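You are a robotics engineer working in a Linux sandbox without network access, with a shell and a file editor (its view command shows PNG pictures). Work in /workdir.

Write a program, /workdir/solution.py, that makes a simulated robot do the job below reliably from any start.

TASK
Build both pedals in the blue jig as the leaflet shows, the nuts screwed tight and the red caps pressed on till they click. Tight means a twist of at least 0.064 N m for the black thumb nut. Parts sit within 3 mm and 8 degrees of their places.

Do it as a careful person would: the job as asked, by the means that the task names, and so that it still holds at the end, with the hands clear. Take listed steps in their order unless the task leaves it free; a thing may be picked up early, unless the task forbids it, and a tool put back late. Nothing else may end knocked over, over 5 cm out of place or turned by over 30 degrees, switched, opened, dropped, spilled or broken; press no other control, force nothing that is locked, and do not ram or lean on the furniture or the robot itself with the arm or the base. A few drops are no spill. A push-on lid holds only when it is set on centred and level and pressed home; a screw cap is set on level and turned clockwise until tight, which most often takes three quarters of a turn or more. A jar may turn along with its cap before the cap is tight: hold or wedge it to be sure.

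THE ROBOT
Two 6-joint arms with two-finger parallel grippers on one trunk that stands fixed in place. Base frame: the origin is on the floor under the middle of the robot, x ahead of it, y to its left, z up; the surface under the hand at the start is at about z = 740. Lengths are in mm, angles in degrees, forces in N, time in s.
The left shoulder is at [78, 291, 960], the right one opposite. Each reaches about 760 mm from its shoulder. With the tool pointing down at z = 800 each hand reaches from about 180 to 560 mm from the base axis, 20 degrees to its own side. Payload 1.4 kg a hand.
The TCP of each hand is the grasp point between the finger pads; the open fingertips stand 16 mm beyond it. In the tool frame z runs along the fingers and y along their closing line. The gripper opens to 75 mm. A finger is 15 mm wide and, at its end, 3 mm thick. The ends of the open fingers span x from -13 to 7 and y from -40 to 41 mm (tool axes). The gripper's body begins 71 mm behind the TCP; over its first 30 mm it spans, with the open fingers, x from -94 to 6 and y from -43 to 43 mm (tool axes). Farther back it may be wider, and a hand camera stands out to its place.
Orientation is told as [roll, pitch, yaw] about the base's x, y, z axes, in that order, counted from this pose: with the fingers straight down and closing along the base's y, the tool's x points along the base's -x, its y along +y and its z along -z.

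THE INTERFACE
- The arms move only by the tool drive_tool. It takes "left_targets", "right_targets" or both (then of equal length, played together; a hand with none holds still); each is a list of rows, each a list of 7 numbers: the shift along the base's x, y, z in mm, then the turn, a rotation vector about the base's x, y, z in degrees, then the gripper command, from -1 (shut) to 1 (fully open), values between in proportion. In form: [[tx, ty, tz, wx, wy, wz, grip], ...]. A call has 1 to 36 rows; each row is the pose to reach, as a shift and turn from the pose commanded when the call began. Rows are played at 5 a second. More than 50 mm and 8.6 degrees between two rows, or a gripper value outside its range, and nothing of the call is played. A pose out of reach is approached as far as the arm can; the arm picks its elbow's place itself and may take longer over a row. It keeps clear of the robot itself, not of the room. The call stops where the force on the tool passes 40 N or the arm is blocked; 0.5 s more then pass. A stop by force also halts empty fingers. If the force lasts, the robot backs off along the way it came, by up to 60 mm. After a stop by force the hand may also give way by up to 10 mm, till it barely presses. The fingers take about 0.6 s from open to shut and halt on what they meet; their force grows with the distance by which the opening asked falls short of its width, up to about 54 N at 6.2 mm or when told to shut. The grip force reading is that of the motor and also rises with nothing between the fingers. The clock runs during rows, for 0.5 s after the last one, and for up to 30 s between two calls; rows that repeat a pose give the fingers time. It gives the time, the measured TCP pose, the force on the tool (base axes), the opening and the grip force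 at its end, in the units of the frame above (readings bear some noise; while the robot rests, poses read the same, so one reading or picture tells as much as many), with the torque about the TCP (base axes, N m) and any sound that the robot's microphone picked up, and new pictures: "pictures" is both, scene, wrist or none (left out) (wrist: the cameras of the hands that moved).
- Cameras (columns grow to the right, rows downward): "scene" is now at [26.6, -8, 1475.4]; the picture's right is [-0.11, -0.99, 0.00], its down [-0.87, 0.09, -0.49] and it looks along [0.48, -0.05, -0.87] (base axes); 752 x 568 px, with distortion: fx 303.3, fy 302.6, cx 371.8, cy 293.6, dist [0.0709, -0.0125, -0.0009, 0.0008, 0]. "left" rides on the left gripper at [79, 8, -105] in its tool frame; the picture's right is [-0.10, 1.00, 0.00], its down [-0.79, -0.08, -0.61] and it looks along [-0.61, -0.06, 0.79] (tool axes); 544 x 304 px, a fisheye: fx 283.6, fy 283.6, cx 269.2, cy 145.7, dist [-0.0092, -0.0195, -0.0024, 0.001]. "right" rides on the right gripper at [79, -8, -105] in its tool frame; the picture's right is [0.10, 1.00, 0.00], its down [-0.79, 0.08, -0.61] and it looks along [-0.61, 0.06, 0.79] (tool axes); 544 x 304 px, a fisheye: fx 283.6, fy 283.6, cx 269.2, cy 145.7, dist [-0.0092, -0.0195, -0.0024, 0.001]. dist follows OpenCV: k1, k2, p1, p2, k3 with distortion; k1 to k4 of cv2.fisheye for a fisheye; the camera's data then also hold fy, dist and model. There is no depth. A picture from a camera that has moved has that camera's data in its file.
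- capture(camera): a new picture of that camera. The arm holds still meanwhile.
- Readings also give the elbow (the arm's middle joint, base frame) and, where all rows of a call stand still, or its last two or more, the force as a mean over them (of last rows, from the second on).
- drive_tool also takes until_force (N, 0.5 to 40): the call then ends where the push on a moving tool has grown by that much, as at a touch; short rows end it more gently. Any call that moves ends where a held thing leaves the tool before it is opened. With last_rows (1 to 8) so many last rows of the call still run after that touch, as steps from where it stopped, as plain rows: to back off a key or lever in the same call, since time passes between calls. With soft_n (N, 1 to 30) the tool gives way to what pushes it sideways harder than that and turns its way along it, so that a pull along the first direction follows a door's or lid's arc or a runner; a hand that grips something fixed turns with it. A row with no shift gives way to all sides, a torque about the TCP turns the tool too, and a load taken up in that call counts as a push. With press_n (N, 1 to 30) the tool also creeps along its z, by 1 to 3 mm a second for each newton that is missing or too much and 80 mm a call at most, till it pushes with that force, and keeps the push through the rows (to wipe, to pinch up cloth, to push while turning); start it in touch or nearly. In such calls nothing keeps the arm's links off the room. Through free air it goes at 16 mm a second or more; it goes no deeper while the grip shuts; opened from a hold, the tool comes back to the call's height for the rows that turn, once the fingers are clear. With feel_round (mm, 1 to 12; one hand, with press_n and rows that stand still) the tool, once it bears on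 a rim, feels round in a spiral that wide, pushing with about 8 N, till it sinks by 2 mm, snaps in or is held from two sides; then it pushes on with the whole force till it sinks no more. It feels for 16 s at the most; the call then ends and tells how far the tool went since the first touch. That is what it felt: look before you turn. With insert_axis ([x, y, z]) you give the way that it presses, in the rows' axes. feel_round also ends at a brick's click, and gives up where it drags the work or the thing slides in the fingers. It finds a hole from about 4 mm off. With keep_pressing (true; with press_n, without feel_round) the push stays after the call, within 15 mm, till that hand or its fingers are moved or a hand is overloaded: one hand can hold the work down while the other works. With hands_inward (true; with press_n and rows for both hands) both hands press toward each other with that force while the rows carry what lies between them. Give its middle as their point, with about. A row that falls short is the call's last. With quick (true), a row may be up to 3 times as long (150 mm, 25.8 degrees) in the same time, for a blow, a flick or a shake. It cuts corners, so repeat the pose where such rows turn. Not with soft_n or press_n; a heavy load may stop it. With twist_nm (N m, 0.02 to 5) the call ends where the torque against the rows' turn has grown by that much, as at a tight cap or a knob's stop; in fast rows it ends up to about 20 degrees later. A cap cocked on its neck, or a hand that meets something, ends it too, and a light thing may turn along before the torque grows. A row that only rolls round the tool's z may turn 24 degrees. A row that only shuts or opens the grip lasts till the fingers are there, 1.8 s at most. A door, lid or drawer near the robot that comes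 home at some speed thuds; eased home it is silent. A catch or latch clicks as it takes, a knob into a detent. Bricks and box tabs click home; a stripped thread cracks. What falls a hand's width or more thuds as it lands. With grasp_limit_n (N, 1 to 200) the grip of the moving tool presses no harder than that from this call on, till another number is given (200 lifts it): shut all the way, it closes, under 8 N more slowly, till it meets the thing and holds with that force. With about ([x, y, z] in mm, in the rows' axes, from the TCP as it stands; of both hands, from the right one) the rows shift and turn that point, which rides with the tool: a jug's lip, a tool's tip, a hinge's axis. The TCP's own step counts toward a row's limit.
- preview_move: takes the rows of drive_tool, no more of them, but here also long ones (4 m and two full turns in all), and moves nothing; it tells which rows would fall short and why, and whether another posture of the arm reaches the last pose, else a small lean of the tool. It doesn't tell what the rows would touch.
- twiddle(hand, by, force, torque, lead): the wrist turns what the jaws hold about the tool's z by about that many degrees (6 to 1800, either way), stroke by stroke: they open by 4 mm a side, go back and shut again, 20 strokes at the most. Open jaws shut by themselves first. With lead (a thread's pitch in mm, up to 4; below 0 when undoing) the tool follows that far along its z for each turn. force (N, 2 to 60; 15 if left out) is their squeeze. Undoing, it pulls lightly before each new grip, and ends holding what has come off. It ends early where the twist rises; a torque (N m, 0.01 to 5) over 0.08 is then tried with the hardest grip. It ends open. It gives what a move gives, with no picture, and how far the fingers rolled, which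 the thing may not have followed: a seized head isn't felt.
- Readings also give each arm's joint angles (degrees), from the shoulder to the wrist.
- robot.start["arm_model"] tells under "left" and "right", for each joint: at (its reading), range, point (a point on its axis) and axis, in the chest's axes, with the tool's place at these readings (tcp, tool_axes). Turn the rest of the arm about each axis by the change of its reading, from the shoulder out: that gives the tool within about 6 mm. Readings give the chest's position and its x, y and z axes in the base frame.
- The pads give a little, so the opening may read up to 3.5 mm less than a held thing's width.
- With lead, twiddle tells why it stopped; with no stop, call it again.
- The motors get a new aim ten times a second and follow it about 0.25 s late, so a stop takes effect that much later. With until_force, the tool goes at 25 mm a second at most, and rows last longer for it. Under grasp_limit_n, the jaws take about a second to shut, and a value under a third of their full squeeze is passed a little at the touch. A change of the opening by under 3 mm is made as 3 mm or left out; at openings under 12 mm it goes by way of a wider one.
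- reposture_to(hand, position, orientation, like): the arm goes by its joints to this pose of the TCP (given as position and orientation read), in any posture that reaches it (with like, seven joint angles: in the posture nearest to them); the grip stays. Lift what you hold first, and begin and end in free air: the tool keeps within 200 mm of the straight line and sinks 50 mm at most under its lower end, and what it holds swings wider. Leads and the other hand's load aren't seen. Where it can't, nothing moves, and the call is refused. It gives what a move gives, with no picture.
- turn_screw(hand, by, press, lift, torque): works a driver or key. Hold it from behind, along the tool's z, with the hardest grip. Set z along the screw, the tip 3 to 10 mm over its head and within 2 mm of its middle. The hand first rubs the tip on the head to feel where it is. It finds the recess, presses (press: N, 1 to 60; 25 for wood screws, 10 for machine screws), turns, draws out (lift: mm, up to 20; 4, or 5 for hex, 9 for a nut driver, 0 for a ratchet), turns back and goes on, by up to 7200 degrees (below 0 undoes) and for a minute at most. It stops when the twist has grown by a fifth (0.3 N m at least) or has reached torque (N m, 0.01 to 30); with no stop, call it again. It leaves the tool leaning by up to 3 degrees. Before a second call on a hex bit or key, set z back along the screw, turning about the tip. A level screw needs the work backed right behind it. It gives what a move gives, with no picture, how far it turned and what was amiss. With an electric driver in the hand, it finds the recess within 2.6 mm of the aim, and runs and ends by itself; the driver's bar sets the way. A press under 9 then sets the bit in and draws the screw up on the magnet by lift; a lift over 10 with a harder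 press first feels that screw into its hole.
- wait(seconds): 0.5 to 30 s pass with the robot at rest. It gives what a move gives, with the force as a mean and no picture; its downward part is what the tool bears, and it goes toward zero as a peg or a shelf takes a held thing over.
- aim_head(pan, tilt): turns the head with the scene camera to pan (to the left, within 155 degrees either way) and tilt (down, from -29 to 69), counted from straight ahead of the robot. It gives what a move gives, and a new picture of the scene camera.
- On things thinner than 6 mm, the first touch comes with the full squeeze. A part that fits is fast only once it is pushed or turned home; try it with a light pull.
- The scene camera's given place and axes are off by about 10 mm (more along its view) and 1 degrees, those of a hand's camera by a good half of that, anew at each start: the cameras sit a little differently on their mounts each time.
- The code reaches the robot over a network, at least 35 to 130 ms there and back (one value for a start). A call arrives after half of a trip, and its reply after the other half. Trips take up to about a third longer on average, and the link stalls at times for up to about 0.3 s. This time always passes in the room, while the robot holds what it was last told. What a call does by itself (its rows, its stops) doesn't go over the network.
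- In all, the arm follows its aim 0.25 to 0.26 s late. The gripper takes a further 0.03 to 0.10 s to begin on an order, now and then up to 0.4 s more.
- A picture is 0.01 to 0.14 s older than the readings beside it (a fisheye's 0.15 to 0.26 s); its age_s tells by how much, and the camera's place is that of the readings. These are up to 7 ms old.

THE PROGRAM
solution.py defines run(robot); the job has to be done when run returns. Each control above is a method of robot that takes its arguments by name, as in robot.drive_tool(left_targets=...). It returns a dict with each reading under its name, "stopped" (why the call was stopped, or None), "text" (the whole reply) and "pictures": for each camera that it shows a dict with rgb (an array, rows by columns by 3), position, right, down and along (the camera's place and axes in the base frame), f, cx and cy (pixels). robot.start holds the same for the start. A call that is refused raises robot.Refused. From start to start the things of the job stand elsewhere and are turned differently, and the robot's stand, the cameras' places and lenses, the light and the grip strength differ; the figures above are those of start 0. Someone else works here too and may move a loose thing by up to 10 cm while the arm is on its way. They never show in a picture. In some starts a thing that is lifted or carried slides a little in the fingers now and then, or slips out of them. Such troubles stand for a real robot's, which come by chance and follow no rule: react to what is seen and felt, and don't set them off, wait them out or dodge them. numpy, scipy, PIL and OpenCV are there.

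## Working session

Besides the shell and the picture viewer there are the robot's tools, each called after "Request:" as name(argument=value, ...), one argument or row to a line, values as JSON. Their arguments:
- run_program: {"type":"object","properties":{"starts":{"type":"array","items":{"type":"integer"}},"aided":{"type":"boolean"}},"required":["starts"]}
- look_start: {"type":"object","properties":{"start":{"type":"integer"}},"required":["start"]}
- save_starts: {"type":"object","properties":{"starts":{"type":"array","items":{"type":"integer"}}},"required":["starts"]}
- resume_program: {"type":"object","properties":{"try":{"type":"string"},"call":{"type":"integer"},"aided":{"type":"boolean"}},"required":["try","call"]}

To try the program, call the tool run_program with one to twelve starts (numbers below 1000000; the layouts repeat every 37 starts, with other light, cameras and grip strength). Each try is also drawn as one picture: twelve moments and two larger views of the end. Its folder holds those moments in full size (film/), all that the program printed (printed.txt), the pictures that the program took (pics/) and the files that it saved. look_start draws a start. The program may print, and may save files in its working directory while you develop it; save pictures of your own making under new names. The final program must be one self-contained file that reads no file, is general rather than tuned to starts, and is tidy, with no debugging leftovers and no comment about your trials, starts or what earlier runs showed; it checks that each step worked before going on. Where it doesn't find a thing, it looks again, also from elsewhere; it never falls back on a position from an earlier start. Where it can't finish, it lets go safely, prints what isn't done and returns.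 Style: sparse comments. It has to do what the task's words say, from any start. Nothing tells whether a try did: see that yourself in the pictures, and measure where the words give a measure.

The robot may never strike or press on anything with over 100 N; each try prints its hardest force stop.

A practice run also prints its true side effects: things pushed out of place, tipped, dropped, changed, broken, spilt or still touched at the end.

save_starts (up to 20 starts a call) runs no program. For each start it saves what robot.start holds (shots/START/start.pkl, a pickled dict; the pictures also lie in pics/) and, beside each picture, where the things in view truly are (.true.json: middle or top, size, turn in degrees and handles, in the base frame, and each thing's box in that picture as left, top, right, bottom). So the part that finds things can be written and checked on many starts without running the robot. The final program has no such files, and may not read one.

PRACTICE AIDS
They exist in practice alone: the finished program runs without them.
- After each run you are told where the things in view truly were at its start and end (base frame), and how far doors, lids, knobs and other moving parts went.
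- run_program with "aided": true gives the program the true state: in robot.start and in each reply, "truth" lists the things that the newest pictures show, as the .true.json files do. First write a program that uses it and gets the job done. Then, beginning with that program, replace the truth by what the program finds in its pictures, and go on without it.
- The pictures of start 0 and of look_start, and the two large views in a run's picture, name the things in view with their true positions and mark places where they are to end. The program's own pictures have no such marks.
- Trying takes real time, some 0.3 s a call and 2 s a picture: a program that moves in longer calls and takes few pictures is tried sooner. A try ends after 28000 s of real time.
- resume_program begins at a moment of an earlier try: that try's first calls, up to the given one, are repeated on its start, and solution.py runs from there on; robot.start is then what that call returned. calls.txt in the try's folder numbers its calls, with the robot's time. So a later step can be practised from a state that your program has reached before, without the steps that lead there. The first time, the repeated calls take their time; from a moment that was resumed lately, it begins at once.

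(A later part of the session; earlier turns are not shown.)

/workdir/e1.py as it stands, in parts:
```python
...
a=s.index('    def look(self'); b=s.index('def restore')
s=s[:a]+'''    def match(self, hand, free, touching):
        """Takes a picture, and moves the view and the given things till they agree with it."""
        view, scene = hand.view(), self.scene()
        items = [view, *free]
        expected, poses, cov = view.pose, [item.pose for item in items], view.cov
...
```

Request:
run_program(
  starts=[284,291,298,267,273,269,281,263,275,289,296,271],
)

```text
start 284: the program ran to its end; ended at 1817 s after 847 calls; force stops 0; side effects: none; picture: runs/032_start284/film.png
truly, at the start (base frame, mm): pedal spindle middle [535.0, 305.0, 814.0], turned -90.0 degrees; green shaft seal middle [432.0, 180.0, 764.0], turned -90.0 degrees; large pedal bearing middle [432.0, 70.0, 765.0], turned -90.0 degrees; pedal body middle [670.0, 208.0, 783.0], turned 151.0 degrees; small pedal bearing middle [432.0, 235.0, 765.0], turned -90.0 degrees; brass bush middle [432.0, 125.0, 766.0], turned -90.0 degrees; amber reflector middle [520.0, 190.0, 782.0], turned -90.0 degrees; amber reflector middle [520.0, 245.0, 782.0], turned -90.0 degrees; pedal spindle middle [535.0, -255.0, 814.0], turned -90.0 degrees; green shaft seal middle [432.0, -130.0, 764.0], turned -90.0 degrees; large pedal bearing middle [432.0, -20.0, 765.0], turned -90.0 degrees; pedal body middle [702.0, -142.0, 753.0], turned -85.0 degrees; small pedal bearing middle [432.0, -185.0, 765.0], turned -90.0 degrees; brass bush middle [432.0, -75.0, 766.0], turned -90.0 degrees; amber reflector middle [520.0, -140.0, 782.0], turned -90.0 degrees; amber reflector middle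 [520.0, -195.0, 782.0], turned -90.0 degrees
truly, at the end (base frame, mm): green shaft seal middle [583.0, 89.0, 778.0], turned -164.0 degrees; pedal body middle [582.0, 89.0, 820.0], turned 90.0 degrees; amber reflector middle [582.0, 52.0, 824.0], turned -88.0 degrees; amber reflector middle [582.0, 126.0, 824.0], turned -89.0 degrees; pedal spindle middle [582.0, -39.0, 816.0], turned -92.0 degrees; green shaft seal middle [582.0, -39.0, 778.0], turned -106.0 degrees; pedal body middle [582.0, -39.0, 820.0], turned -90.0 degrees; amber reflector middle [582.0, -2.0, 824.0], turned -89.0 degrees; amber reflector middle [582.0, -76.0, 824.0], turned -90.0 degrees; red dust cap middle [582.0, 89.0, 870.0], turned 127.0 degrees; red dust cap middle [582.0, -39.0, 870.0], turned 28.0 degrees; folded red jersey middle [505.0, -474.0, 771.0], turned -89.0 degrees; folded red jersey middle [515.0, -470.0, 750.0], turned -91.0 degrees
Both pedals are built.

start 291: the program ran to its end; ended at 1559 s after 783 calls; force stops 0; side effects: none; picture: runs/032_start291/film.png
truly, at the start (base frame, mm): pedal spindle middle [535.0, 155.0, 814.0], turned -90.0 degrees; green shaft seal middle [432.0, 30.0, 764.0], turned -90.0 degrees; large pedal bearing middle [432.0, -80.0, 765.0], turned -90.0 degrees; pedal body middle [648.0, 148.0, 792.0], turned 59.0 degrees; small pedal bearing middle [432.0, 85.0, 765.0], turned -90.0 degrees; brass bush middle [432.0, -25.0, 766.0], turned -90.0 degrees; amber reflector middle [520.0, 40.0, 782.0], turned -90.0 degrees; amber reflector middle [520.0, 95.0, 782.0], turned -90.0 degrees; pedal spindle middle [535.0, -405.0, 814.0], turned -90.0 degrees; green shaft seal middle [432.0, -280.0, 764.0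], turned -90.0 degrees; large pedal bearing middle [432.0, -170.0, 765.0], turned -90.0 degrees; pedal body middle [599.0, -379.0, 792.0], turned 1.0 degrees; small pedal bearing middle [432.0, -335.0, 765.0], turned -90.0 degrees; brass bush middle [432.0, -225.0, 766.0], turned -90.0 degrees; amber reflector middle [520.0, -290.0, 782.0], turned -90.0 degrees; amber reflector middle [520.0, -345.0, 782.0], turned -90.0 degrees
truly, at the end (base frame, mm): pedal spindle middle [583.0, -61.0, 816.0], turned -151.0 degrees; green shaft seal middle [583.0, -61.0, 778.0], turned -105.0 degrees; pedal body middle [583.0, -61.0, 820.0], turned 90.0 degrees; amber reflector middle [582.0, -98.0, 824.0], turned -92.0 degrees; amber reflector middle [583.0, -24.0, 824.0], turned -90.0 degrees; pedal spindle middle [582.0, -189.0, 816.0], turned -31.0 degrees; green shaft seal middle [582.0, -189.0, 778.0], turned -106.0 degrees; pedal body middle [582.0, -189.0, 820.0], turned 91.0 degrees; brass bush middle [582.0, -189.0, 864.0], turned -106.0 degrees; amber reflector middle [582.0, -152.0, 824.0], turned -88.0 degrees; amber reflector middle [583.0, -226.0, 824.0], turned -89.0 degrees; red dust cap middle [583.0, -61.0, 870.0], turned -117.0 degrees; black thumb nut middle [582.0, -189.0, 874.0], turned -51.0 degrees; red dust cap middle [582.0, -189.0, 870.0], turned 162.0 degrees; folded red jersey middle [505.0, -625.0, 771.0], turned -89.0 degrees; folded red jersey middle [515.0, -621.0, 750.0], turned -91.0 degrees
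Trying again: the spindle is not where it was
Trying again: the cap did not reach its seat
Both pedals are built.

start 298: the program ran to its end; ended at 1763 s after 835 calls; force stops 0; side effects: none; picture: runs/032_start298/film.png
truly, at the start (base frame, mm): pedal spindle middle [535.0, 355.0, 814.0], turned -90.0 degrees; green shaft seal middle [432.0, 230.0, 764.0], turned -90.0 degrees; large pedal bearing middle [432.0, 120.0, 765.0], turned -90.0 degrees; pedal body middle [711.0, 370.0, 754.0], turned -90.0 degrees; small pedal bearing middle [432.0, 285.0, 765.0], turned -90.0 degrees; brass bush middle [432.0, 175.0, 766.0], turned -90.0 degrees; amber reflector middle [520.0, 240.0, 782.0], turned -90.0 degrees; amber reflector middle [520.0, 295.0, 782.0], turned -90.0 degrees; pedal spindle middle [535.0, -205.0, 814.0], turned -90.0 degrees; green shaft seal middle [432.0, -80.0, 764.0], turned -90.0 degrees; large pedal bearing middle [432.0, 30.0, 765.0], turned -90.0 degrees; pedal body middle [360.0, -174.0, 780.0], turned 70.0 degrees; small pedal bearing middle [432.0, -135.0, 765.0], turned -90.0 degrees; brass bush middle [432.0, -25.0, 766.0], turned -90.0 degrees; amber reflector middle [520.0, -90.0, 782.0], turned -90.0 degrees; amber reflector middle [520.0, -145.0, 782.0], turned -90.0 degrees
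truly, at the end (base frame, mm): green shaft seal middle [582.0, 139.0, 778.0], turned -163.0 degrees; pedal body middle [582.0, 138.0, 820.0], turned 90.0 degrees; amber reflector middle [582.0, 101.0, 824.0], turned -90.0 degrees; amber reflector middle [582.0, 176.0, 824.0], turned -90.0 degrees; pedal spindle middle [582.0, 11.0, 816.0], turned -91.0 degrees; green shaft seal middle [582.0, 11.0, 778.0], turned -79.0 degrees; pedal body middle [582.0, 10.0, 820.0], turned 91.0 degrees; amber reflector middle [582.0, 48.0, 824.0], turned -88.0 degrees; amber reflector middle [583.0, -27.0, 824.0], turned -89.0 degrees; red dust cap middle [582.0, 138.0, 870.0], turned -163.0 degrees; red dust cap middle [582.0, 10.0, 870.0], turned 53.0 degrees; folded red jersey middle [505.0, -425.0, 771.0], turned -89.0 degrees; folded red jersey middle [515.0, -421.0, 750.0], turned -91.0 degrees
Both pedals are built.

start 267: the program ran to its end; ended at 1541 s after 771 calls; force stops 0; side effects: none; picture: runs/032_start267/film.png
truly, at the start (base frame, mm): pedal spindle middle [485.0, 205.0, 814.0], turned -90.0 degrees; green shaft seal middle [382.0, 80.0, 764.0], turned -90.0 degrees; large pedal bearing middle [382.0, -30.0, 765.0], turned -90.0 degrees; pedal body middle [646.0, 153.0, 756.0], turned 122.0 degrees; small pedal bearing middle [382.0, 135.0, 765.0], turned -90.0 degrees; brass bush middle [382.0, 25.0, 766.0], turned -90.0 degrees; amber reflector middle [470.0, 90.0, 782.0], turned -90.0 degrees; amber reflector middle [470.0, 145.0, 782.0], turned -90.0 degrees; pedal spindle middle [485.0, -355.0, 814.0], turned -90.0 degrees; green shaft seal middle [382.0, -230.0, 764.0], turned -90.0 degrees; large pedal bearing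 middle [382.0, -120.0, 765.0], turned -90.0 degrees; pedal body middle [498.0, -415.0, 780.0], turned -17.0 degrees; small pedal bearing middle [382.0, -285.0, 765.0], turned -90.0 degrees; brass bush middle [382.0, -175.0, 766.0], turned -90.0 degrees; amber reflector middle [470.0, -240.0, 782.0], turned -90.0 degrees; amber reflector middle [470.0, -295.0, 782.0], turned -90.0 degrees
truly, at the end (base frame, mm): green shaft seal middle [532.0, -11.0, 778.0], turned -164.0 degrees; pedal body middle [532.0, -11.0, 820.0], turned -89.0 degrees; amber reflector middle [533.0, -49.0, 824.0], turned -89.0 degrees; amber reflector middle [532.0, 26.0, 824.0], turned -89.0 degrees; pedal spindle middle [532.0, -139.0, 816.0], turned -92.0 degrees; green shaft seal middle [532.0, -139.0, 778.0], turned -17.0 degrees; pedal body middle [532.0, -139.0, 820.0], turned 91.0 degrees; amber reflector middle [532.0, -102.0, 824.0], turned -89.0 degrees; amber reflector middle [533.0, -176.0, 824.0], turned -88.0 degrees; red dust cap middle [532.0, -11.0, 870.0], turned 74.0 degrees; red dust cap middle [532.0, -139.0, 870.0], turned 166.0 degrees; folded red jersey middle [455.0, -575.0, 771.0], turned -89.0 degrees; folded red jersey middle [465.0, -571.0, 750.0], turned -91.0 degrees; new bearing middle [588.0, 413.0, 762.0], turned -90.0 degrees; pedal parts board middle [470.0, -75.0, 755.0], turned -90.0 degrees
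Both pedals are built.

start 273: the program ran to its end; ended at 1509 s after 737 calls; force stops 0; side effects: none; picture: runs/032_start273/film.png
truly, at the start (base frame, mm): pedal spindle middle [435.0, 255.0, 814.0], turned -90.0 degrees; green shaft seal middle [332.0, 130.0, 764.0], turned -90.0 degrees; large pedal bearing middle [332.0, 20.0, 765.0], turned -90.0 degrees; pedal body middle [598.0, 248.0, 757.0], turned 121.0 degrees; small pedal bearing middle [332.0, 185.0, 765.0], turned -90.0 degrees; brass bush middle [332.0, 75.0, 766.0], turned -90.0 degrees; amber reflector middle [420.0, 140.0, 782.0], turned -90.0 degrees; amber reflector middle [420.0, 195.0, 782.0], turned -90.0 degrees; pedal spindle middle [435.0, -305.0, 814.0], turned -90.0 degrees; green shaft seal middle [332.0, -180.0, 764.0], turned -90.0 degrees; large pedal bearing middle [332.0, -70.0, 765.0], turned -90.0 degrees; pedal body middle [575.0, -231.0, 783.0], turned 39.0 degrees; small pedal bearing middle [332.0, -235.0, 765.0], turned -90.0 degrees; brass bush middle [332.0, -125.0, 766.0], turned -90.0 degrees; amber reflector middle [420.0, -190.0, 782.0], turned -90.0 degrees; amber reflector middle [420.0, -245.0, 782.0], turned -90.0 degrees
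truly, at the end (base frame, mm): green shaft seal middle [482.0, 39.0, 778.0], turned -107.0 degrees; pedal body middle [482.0, 39.0, 820.0], turned 91.0 degrees; amber reflector middle [483.0, 2.0, 824.0], turned -89.0 degrees; amber reflector middle [482.0, 76.0, 824.0], turned -89.0 degrees; pedal spindle middle [482.0, -89.0, 816.0], turned -92.0 degrees; green shaft seal middle [482.0, -89.0, 778.0], turned -2.0 degrees; pedal body middle [482.0, -89.0, 820.0], turned 91.0 degrees; amber reflector middle [482.0, -52.0, 824.0], turned -89.0 degrees; amber reflector middle [483.0, -126.0, 824.0], turned -89.0 degrees; red dust cap middle [482.0, 39.0, 870.0], turned 120.0 degrees; red dust cap middle [482.0, -89.0, 870.0], turned -128.0 degrees; folded red jersey middle [405.0, -525.0, 771.0], turned -89.0 degrees; folded red jersey middle [415.0, -521.0, 750.0], turned -91.0 degrees; new bearing middle [538.0, 463.0, 762.0], turned -90.0 degrees; scrap tin middle [625.0, 425.0, 754.0], turned -90.0 degrees
Trying again: the body slipped out of the fingers
Both pedals are built.

start 269: the program ran to its end; ended at 1599 s after 771 calls; force stops 0; side effects: none; picture: runs/032_start269/film.png
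truly, at the start (base frame, mm): pedal spindle middle [383.0, 258.0, 814.0], turned -89.0 degrees; green shaft seal middle [282.0, 130.0, 764.0], turned -90.0 degrees; large pedal bearing middle [282.0, 20.0, 765.0], turned -90.0 degrees; pedal body middle [424.0, 224.0, 772.0], turned 51.0 degrees; small pedal bearing middle [282.0, 185.0, 765.0], turned -90.0 degrees; brass bush middle [282.0, 75.0, 766.0], turned -90.0 degrees; amber reflector middle [370.0, 140.0, 782.0], turned -90.0 degrees; amber reflector middle [370.0, 195.0, 782.0], turned -90.0 degrees; pedal spindle middle [385.0, -305.0, 814.0], turned -90.0 degrees; green shaft seal middle [282.0, -180.0, 764.0], turned -90.0 degrees; large pedal bearing middle [282.0, -70.0, 765.0], turned -90.0 degrees; pedal body middle [312.0, -373.0, 780.0], turned -176.0 degrees; small pedal bearing middle [282.0, -235.0, 765.0], turned -90.0 degrees; brass bush middle [282.0, -125.0, 766.0], turned -90.0 degrees; amber reflector middle [370.0, -190.0, 782.0], turned -90.0 degrees; amber reflector middle [370.0, -245.0, 782.0], turned -90.0 degrees
truly, at the end (base frame, mm): pedal body middle [432.0, 39.0, 820.0], turned 90.0 degrees; amber reflector middle [432.0, 2.0, 824.0], turned -90.0 degrees; amber reflector middle [432.0, 76.0, 824.0], turned -90.0 degrees; green shaft seal middle [432.0, -89.0, 778.0], turned 164.0 degrees; pedal body middle [432.0, -89.0, 820.0], turned -90.0 degrees; amber reflector middle [432.0, -52.0, 824.0], turned -89.0 degrees; amber reflector middle [432.0, -126.0, 824.0], turned -89.0 degrees; red dust cap middle [432.0, 39.0, 870.0], turned -158.0 degrees; red dust cap middle [432.0, -89.0, 870.0], turned 80.0 degrees; folded red jersey middle [355.0, -526.0, 771.0],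 turned -89.0 degrees; folded red jersey middle [365.0, -521.0, 750.0], turned -91.0 degrees; new bearing middle [488.0, 463.0, 762.0], turned -90.0 degrees; scrap tin middle [575.0, 425.0, 754.0], turned -90.0 degrees; yellow cloth middle [637.0, -433.0, 760.0], its own corners [[664.0, -559.0, 741.0], [631.0, -428.0, 741.0], [518.0, -338.0, 741.0], [736.0, -412.0, 741.0]], 31% lying open
Trying again: the small bearing slipped out of the fingers
Both pedals are built.

start 281: the program ran to its end; ended at 1590 s after 819 calls; force stops 0; side effects: none; picture: runs/032_start281/film.png
truly, at the start (base frame, mm): pedal spindle middle [535.0, 255.0, 814.0], turned -90.0 degrees; green shaft seal middle [432.0, 130.0, 764.0], turned -90.0 degrees; large pedal bearing middle [432.0, 20.0, 765.0], turned -90.0 degrees; pedal body middle [638.0, 249.0, 792.0], turned 32.0 degrees; small pedal bearing middle [432.0, 185.0, 765.0], turned -90.0 degrees; brass bush middle [432.0, 75.0, 766.0], turned -90.0 degrees; amber reflector middle [520.0, 140.0, 782.0], turned -90.0 degrees; amber reflector middle [520.0, 195.0, 782.0], turned -90.0 degrees; pedal spindle middle [535.0, -305.0, 814.0], turned -90.0 degrees; green shaft seal middle [432.0, -180.0, 764.0], turned -90.0 degrees; large pedal bearing middle [432.0, -70.0, 765.0], turned -90.0 degrees; pedal body middle [612.0, -240.0, 796.0], turned -90.0 degrees; small pedal bearing middle [432.0, -235.0, 765.0], turned -90.0 degrees; brass bush middle [432.0, -125.0, 766.0], turned -90.0 degrees; amber reflector middle [520.0, -190.0, 782.0], turned -90.0 degrees; amber reflector middle [520.0, -245.0, 782.0], turned -90.0 degrees
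truly, at the end (base frame, mm): pedal spindle middle [583.0, 39.0, 816.0], turned -152.0 degrees; green shaft seal middle [583.0, 39.0, 778.0], turned -168.0 degrees; pedal body middle [583.0, 39.0, 820.0], turned 91.0 degrees; amber reflector middle [583.0, 2.0, 824.0], turned -90.0 degrees; amber reflector middle [582.0, 76.0, 824.0], turned -89.0 degrees; pedal spindle middle [583.0, -89.0, 816.0], turned -92.0 degrees; green shaft seal middle [583.0, -89.0, 778.0], turned -107.0 degrees; pedal body middle [583.0, -89.0, 820.0], turned -91.0 degrees; amber reflector middle [583.0, -52.0, 824.0], turned -91.0 degrees; amber reflector middle [582.0, -126.0, 824.0], turned -91.0 degrees; red dust cap middle [583.0, 39.0, 870.0], turned 134.0 degrees; red dust cap middle [583.0, -89.0, 870.0], turned -82.0 degrees; folded red jersey middle [505.0, -524.0, 771.0], turned -89.0 degrees; folded red jersey middle [515.0, -520.0, 750.0], turned -91.0 degrees; new bearing middle [638.0, 463.0, 762.0], turned -90.0 degrees
Both pedals are built.

start 263: the program ran to its end; ended at 1328 s after 651 calls; force stops 0; side effects: none; picture: runs/032_start263/film.png
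truly, at the start (base frame, mm): pedal spindle middle [435.0, 305.0, 814.0], turned -90.0 degrees; green shaft seal middle [332.0, 180.0, 764.0], turned -90.0 degrees; large pedal bearing middle [332.0, 70.0, 765.0], turned -90.0 degrees; pedal body middle [512.0, 240.0, 796.0], turned -90.0 degrees; small pedal bearing middle [332.0, 235.0, 765.0], turned -90.0 degrees; brass bush middle [332.0, 125.0, 766.0], turned -90.0 degrees; amber reflector middle [420.0, 190.0, 782.0], turned -90.0 degrees; amber reflector middle [420.0, 245.0, 782.0], turned -90.0 degrees; pedal spindle middle [435.0, -255.0, 814.0], turned -90.0 degrees; green shaft seal middle [332.0, -130.0, 764.0], turned -90.0 degrees; large pedal bearing middle [332.0, -20.0, 765.0], turned -90.0 degrees; pedal body middle [487.0, -156.0, 793.0], turned 140.0 degrees; small pedal bearing middle [332.0, -185.0, 765.0], turned -90.0 degrees; brass bush middle [332.0, -75.0, 766.0], turned -90.0 degrees; amber reflector middle [420.0, -140.0, 782.0], turned -90.0 degrees; amber reflector middle [420.0, -195.0, 782.0], turned -90.0 degrees
truly, at the end (base frame, mm): green shaft seal middle [482.0, 89.0, 778.0], turned -163.0 degrees; pedal body middle [482.0, 89.0, 820.0], turned -89.0 degrees; amber reflector middle [483.0, 52.0, 824.0], turned -89.0 degrees; amber reflector middle [482.0, 126.0, 824.0], turned -89.0 degrees; pedal spindle middle [482.0, -39.0, 816.0], turned -92.0 degrees; green shaft seal middle [482.0, -39.0, 778.0], turned 13.0 degrees; pedal body middle [483.0, -39.0, 820.0], turned 90.0 degrees; amber reflector middle [482.0, -1.0, 824.0], turned -90.0 degrees; amber reflector middle [482.0, -76.0, 824.0], turned -89.0 degrees; red dust cap middle [482.0, 89.0, 870.0], turned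 108.0 degrees; red dust cap middle [483.0, -39.0, 870.0], turned -27.0 degrees; folded red jersey middle [405.0, -475.0, 771.0], turned -89.0 degrees; folded red jersey middle [415.0, -471.0, 750.0], turned -91.0 degrees; new bearing middle [538.0, 513.0, 762.0], turned -90.0 degrees; scrap tin middle [625.0, 475.0, 754.0], turned -90.0 degrees
Both pedals are built.

start 275: the program ran to its end; ended at 1508 s after 742 calls; force stops 0; side effects: none; picture: runs/032_start275/film.png
truly, at the start (base frame, mm): pedal spindle middle [485.0, 255.0, 814.0], turned -90.0 degrees; green shaft seal middle [382.0, 130.0, 764.0], turned -90.0 degrees; large pedal bearing middle [382.0, 20.0, 765.0], turned -90.0 degrees; pedal body middle [598.0, 249.0, 792.0], turned 36.0 degrees; small pedal bearing middle [382.0, 185.0, 765.0], turned -90.0 degrees; brass bush middle [382.0, 75.0, 766.0], turned -90.0 degrees; amber reflector middle [470.0, 140.0, 782.0], turned -90.0 degrees; amber reflector middle [470.0, 195.0, 782.0], turned -90.0 degrees; pedal spindle middle [485.0, -305.0, 814.0], turned -90.0 degrees; green shaft seal middle [382.0, -180.0, 764.0], turned -90.0 degrees; large pedal bearing middle [382.0, -70.0, 765.0], turned -90.0 degrees; pedal body middle [416.0, -398.0, 764.0], turned 168.0 degrees; small pedal bearing middle [382.0, -235.0, 765.0], turned -90.0 degrees; brass bush middle [382.0, -125.0, 766.0], turned -90.0 degrees; amber reflector middle [470.0, -190.0, 782.0], turned -90.0 degrees; amber reflector middle [470.0, -245.0, 782.0], turned -90.0 degrees
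truly, at the end (base frame, mm): green shaft seal middle [533.0, 39.0, 778.0], turned -167.0 degrees; pedal body middle [533.0, 40.0, 820.0], turned -90.0 degrees; amber reflector middle [533.0, 3.0, 824.0], turned -90.0 degrees; amber reflector middle [532.0, 77.0, 824.0], turned -89.0 degrees; pedal spindle middle [533.0, -89.0, 816.0], turned -92.0 degrees; green shaft seal middle [533.0, -88.0, 778.0], turned -105.0 degrees; pedal body middle [533.0, -88.0, 820.0], turned -90.0 degrees; amber reflector middle [532.0, -52.0, 824.0], turned -90.0 degrees; amber reflector middle [533.0, -126.0, 824.0], turned -91.0 degrees; red dust cap middle [533.0, 40.0, 870.0], turned -68.0 degrees; red dust cap middle [533.0, -88.0, 870.0], turned -48.0 degrees; folded red jersey middle [455.0, -527.0, 771.0], turned -87.0 degrees; folded red jersey middle [465.0, -521.0, 750.0], turned -91.0 degrees; new bearing middle [588.0, 463.0, 762.0], turned -90.0 degrees
Both pedals are built.

start 289: the program ran to its end; ended at 1432 s after 720 calls; force stops 0; side effects: none; picture: runs/032_start289/film.png
truly, at the start (base frame, mm): pedal spindle middle [535.0, 205.0, 814.0], turned -90.0 degrees; green shaft seal middle [432.0, 80.0, 764.0], turned -90.0 degrees; large pedal bearing middle [432.0, -30.0, 765.0], turned -90.0 degrees; pedal body middle [582.0, 139.0, 793.0], turned -143.0 degrees; small pedal bearing middle [432.0, 135.0, 765.0], turned -90.0 degrees; brass bush middle [432.0, 25.0, 766.0], turned -90.0 degrees; amber reflector middle [520.0, 90.0, 782.0], turned -90.0 degrees; amber reflector middle [520.0, 145.0, 782.0], turned -90.0 degrees; pedal spindle middle [535.0, -355.0, 814.0], turned -90.0 degrees; green shaft seal middle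 [432.0, -230.0, 764.0], turned -90.0 degrees; large pedal bearing middle [432.0, -120.0, 765.0], turned -90.0 degrees; pedal body middle [627.0, -245.0, 792.0], turned -177.0 degrees; small pedal bearing middle [432.0, -285.0, 765.0], turned -90.0 degrees; brass bush middle [432.0, -175.0, 766.0], turned -90.0 degrees; amber reflector middle [520.0, -240.0, 782.0], turned -90.0 degrees; amber reflector middle [520.0, -295.0, 782.0], turned -90.0 degrees
truly, at the end (base frame, mm): pedal spindle middle [583.0, -10.0, 816.0], turned -153.0 degrees; green shaft seal middle [583.0, -10.0, 778.0], turned -108.0 degrees; pedal body middle [583.0, -10.0, 820.0], turned -91.0 degrees; amber reflector middle [582.0, -47.0, 824.0], turned -91.0 degrees; amber reflector middle [583.0, 27.0, 824.0], turned -92.0 degrees; pedal spindle middle [583.0, -138.0, 816.0], turned -91.0 degrees; green shaft seal middle [583.0, -138.0, 778.0], turned -106.0 degrees; pedal body middle [583.0, -139.0, 820.0], turned -89.0 degrees; amber reflector middle [582.0, -102.0, 824.0], turned -89.0 degrees; amber reflector middle [583.0, -176.0, 824.0], turned -91.0 degrees; red dust cap middle [583.0, -10.0, 870.0], turned -153.0 degrees; red dust cap middle [583.0, -139.0, 870.0], turned 32.0 degrees; folded red jersey middle [505.0, -574.0, 771.0], turned -89.0 degrees; folded red jersey middle [515.0, -570.0, 750.0], turned -91.0 degrees
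Both pedals are built.

start 296: the program ran to its end; ended at 1407 s after 685 calls; force stops 0; side effects: none; picture: runs/032_start296/film.png
truly, at the start (base frame, mm): pedal spindle middle [435.0, 255.0, 814.0], turned -90.0 degrees; green shaft seal middle [332.0, 130.0, 764.0], turned -90.0 degrees; large pedal bearing middle [332.0, 20.0, 765.0], turned -90.0 degrees; pedal body middle [512.0, 190.0, 796.0], turned -90.0 degrees; small pedal bearing middle [332.0, 185.0, 765.0], turned -90.0 degrees; brass bush middle [332.0, 75.0, 766.0], turned -90.0 degrees; amber reflector middle [420.0, 140.0, 782.0], turned -90.0 degrees; amber reflector middle [420.0, 195.0, 782.0], turned -90.0 degrees; pedal spindle middle [435.0, -305.0, 814.0], turned -90.0 degrees; green shaft seal middle [332.0, -180.0, 764.0], turned -90.0 degrees; large pedal bearing middle [332.0, -70.0, 765.0], turned -90.0 degrees; pedal body middle [380.0, -207.0, 792.0], turned -99.0 degrees; small pedal bearing middle [332.0, -235.0, 765.0], turned -90.0 degrees; brass bush middle [332.0, -125.0, 766.0], turned -90.0 degrees; amber reflector middle [420.0, -190.0, 782.0], turned -90.0 degrees; amber reflector middle [420.0, -245.0, 782.0], turned -90.0 degrees
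truly, at the end (base frame, mm): pedal body middle [483.0, 39.0, 820.0], turned -90.0 degrees; amber reflector middle [482.0, 2.0, 824.0], turned -90.0 degrees; amber reflector middle [482.0, 76.0, 824.0], turned -89.0 degrees; green shaft seal middle [483.0, -89.0, 778.0], turned -75.0 degrees; pedal body middle [482.0, -89.0, 820.0], turned -89.0 degrees; amber reflector middle [482.0, -52.0, 824.0], turned -89.0 degrees; amber reflector middle [483.0, -126.0, 824.0], turned -90.0 degrees; red dust cap middle [483.0, 39.0, 870.0], turned -65.0 degrees; red dust cap middle [482.0, -89.0, 870.0], turned 165.0 degrees; folded red jersey middle [405.0, -525.0, 771.0], turned -89.0 degrees; folded red jersey middle [415.0, -521.0, 750.0], turned -91.0 degrees; new bearing middle [538.0, 463.0, 762.0], turned -90.0 degrees; scrap tin middle [625.0, 425.0, 754.0], turned -90.0 degrees
Both pedals are built.

start 271: the program ran to its end; ended at 1419 s after 699 calls; force stops 0; side effects: none; picture: runs/032_start271/film.png
truly, at the start (base frame, mm): pedal spindle middle [435.0, 305.0, 814.0], turned -90.0 degrees; green shaft seal middle [332.0, 180.0, 764.0], turned -90.0 degrees; large pedal bearing middle [332.0, 70.0, 765.0], turned -90.0 degrees; pedal body middle [462.0, 218.0, 792.0], turned 99.0 degrees; small pedal bearing middle [332.0, 235.0, 765.0], turned -90.0 degrees; brass bush middle [332.0, 125.0, 766.0], turned -90.0 degrees; amber reflector middle [420.0, 190.0, 782.0], turned -90.0 degrees; amber reflector middle [420.0, 245.0, 782.0], turned -90.0 degrees; pedal spindle middle [435.0, -255.0, 814.0], turned -90.0 degrees; green shaft seal middle [332.0, -130.0, 764.0], turned -90.0 degrees; large pedal bearing middle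 [332.0, -20.0, 765.0], turned -90.0 degrees; pedal body middle [575.0, -136.0, 780.0], turned -104.0 degrees; small pedal bearing middle [332.0, -185.0, 765.0], turned -90.0 degrees; brass bush middle [332.0, -75.0, 766.0], turned -90.0 degrees; amber reflector middle [420.0, -140.0, 782.0], turned -90.0 degrees; amber reflector middle [420.0, -195.0, 782.0], turned -90.0 degrees
truly, at the end (base frame, mm): pedal body middle [482.0, 89.0, 820.0], turned 90.0 degrees; amber reflector middle [482.0, 52.0, 824.0], turned -90.0 degrees; amber reflector middle [482.0, 126.0, 824.0], turned -91.0 degrees; green shaft seal middle [482.0, -39.0, 778.0], turned -91.0 degrees; pedal body middle [482.0, -39.0, 820.0], turned -91.0 degrees; amber reflector middle [483.0, -2.0, 824.0], turned -90.0 degrees; amber reflector middle [482.0, -76.0, 824.0], turned -90.0 degrees; red dust cap middle [482.0, 89.0, 870.0], turned -129.0 degrees; red dust cap middle [482.0, -39.0, 870.0], turned -79.0 degrees; folded red jersey middle [405.0, -475.0, 771.0], turned -89.0 degrees; folded red jersey middle [415.0, -471.0, 750.0], turned -91.0 degrees; new bearing middle [538.0, 513.0, 762.0], turned -90.0 degrees; scrap tin middle [625.0, 475.0, 754.0], turned -90.0 degrees
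Trying again: the cap did not reach its seat
Both pedals are built.
```

View /workdir/runs/032_start291/film.png

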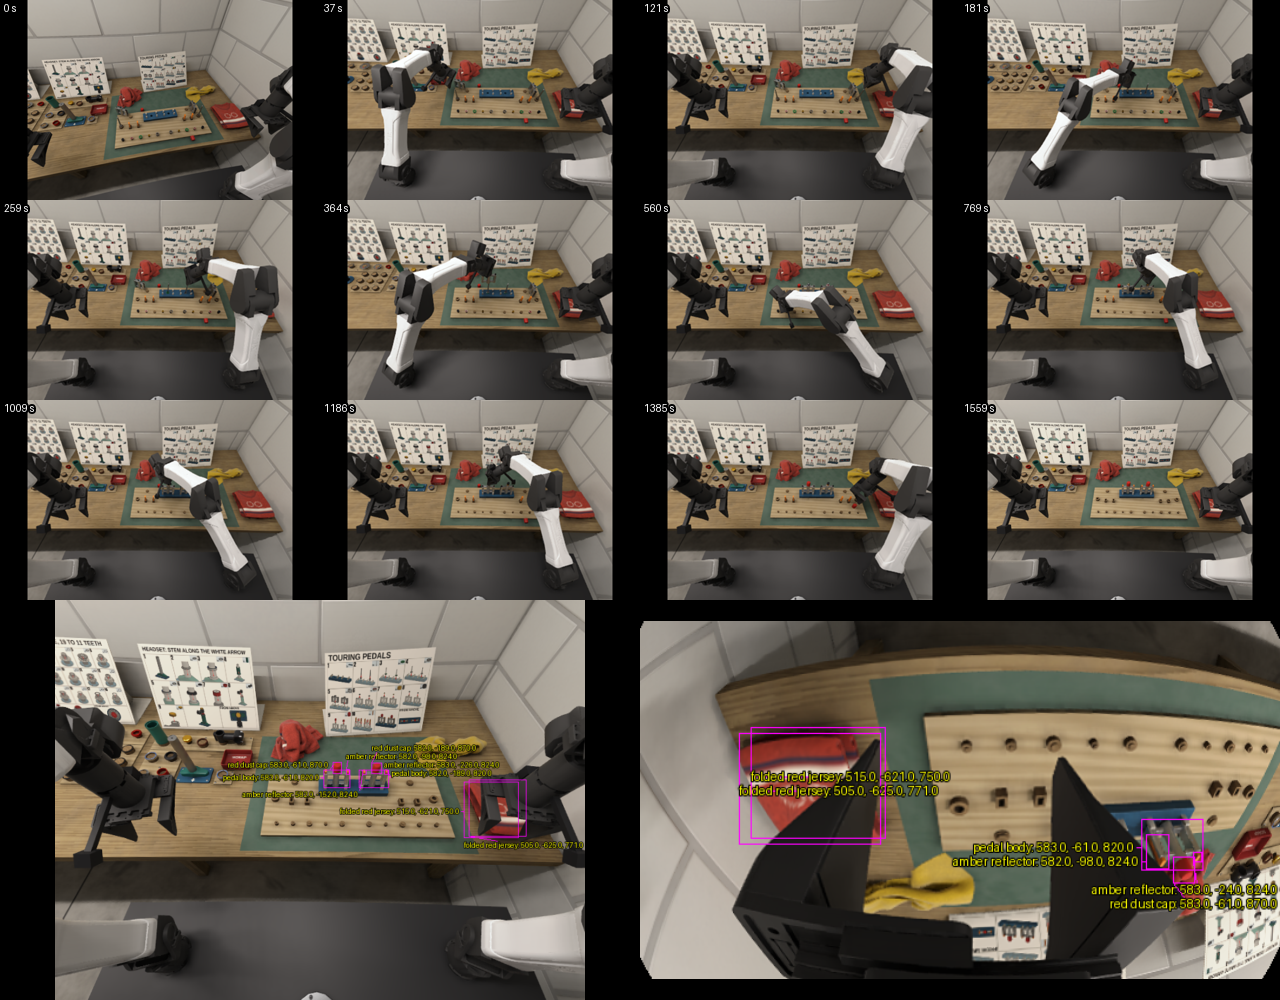

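```bash
cd /workdir; ls runs/032_start291 runs/032_start291/film; head -5 runs/032_start291/calls.txt | cut -c1-220; for d in runs/032_start*; do echo "$d snap $(grep -c -i -E 'snap|click' $d/calls.txt) thud $(grep -c -i thud $d/calls.txt) crack $(grep -c -i crack $d/calls.txt) torque $(grep -c -i 'torque' $d/calls.txt)"; done
```

```text
runs/032_start291:
calls.txt
film
film.png
pics
printed.txt
solution.py

runs/032_start291/film:
00_0s.png
01_37s.png
02_121s.png
03_181s.png
04_259s.png
05_364s.png
06_560s.png
07_769s.png
08_1009s.png
09_1186s.png
10_1385s.png
11_1559s.png
1 1.9 s drive_tool
2 3.9 s drive_tool
3 5.1 s aim_head
4 10.6 s drive_tool
5 11.9 s drive_tool
runs/032_start263 snap 0 thud 0 crack 0 torque 0
runs/032_start267 snap 0 thud 0 crack 0 torque 0
runs/032_start269 snap 0 thud 0 crack 0 torque 0
runs/032_start271 snap 0 thud 0 crack 0 torque 0
runs/032_start273 snap 0 thud 0 crack 0 torque 0
runs/032_start275 snap 0 thud 0 crack 0 torque 0
runs/032_start281 snap 0 thud 0 crack 0 torque 0
runs/032_start284 snap 0 thud 0 crack 0 torque 0
runs/032_start289 snap 0 thud 0 crack 0 torque 0
runs/032_start291 snap 0 thud 0 crack 0 torque 0
runs/032_start296 snap 0 thud 0 crack 0 torque 0
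runs/032_start298 snap 0 thud 0 crack 0 torque 0
```

```bash
cd /workdir; ls runs/032_start291/pics | tail -4; python3 - <<'EOF'
import glob,cv2,numpy as np
ims=[]
for d in sorted(glob.glob('runs/032_start*')):
    f=sorted(glob.glob(d+'/pics/*_left.png')+glob.glob(d+'/pics/*_right.png'),key=lambda s:int(s.split('/')[-1].split('_')[0]))
    im=cv2.imread(f[-1])[::-1,::-1].copy()
    cv2.putText(im,d[-3:],(5,25),0,0.8,(0,255,255),2); ims.append(im)
cv2.imwrite('pics/a.png',np.vstack([np.hstack(ims[k:k+3]) for k in range(0,12,3)]))
ims=[]
for d in sorted(glob.glob('runs/032_start*')):
    im=cv2.imread(sorted(glob.glob(d+'/film/11_*.png'))[0]); h=cv2.cvtColor(im,cv2.COLOR_BGR2HSV)
    m=((h[...,0]>95)&(h[...,0]<112)&(h[...,1]>110)).astype(np.uint8); m=cv2.morphologyEx(m,cv2.MORPH_CLOSE,np.ones((7,7)))
    n,l,s,c=cv2.connectedComponentsWithStats(m); k=1+np.argmax(s[1:,2]); x,y=c[k].astype(int)
    t=cv2.resize(im[y-55:y+25,x-65:x+65],None,fx=4,fy=4,interpolation=cv2.INTER_CUBIC); cv2.putText(t,d[-3:],(5,25),0,0.8,(0,255,255),2); ims.append(t)
cv2.imwrite('pics/b.png',np.vstack([np.hstack(ims[k:k+3]) for k in range(0,12,3)]))
EOF
```

```text
830_right.json
830_right.png
836_right.json
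836_right.png
```

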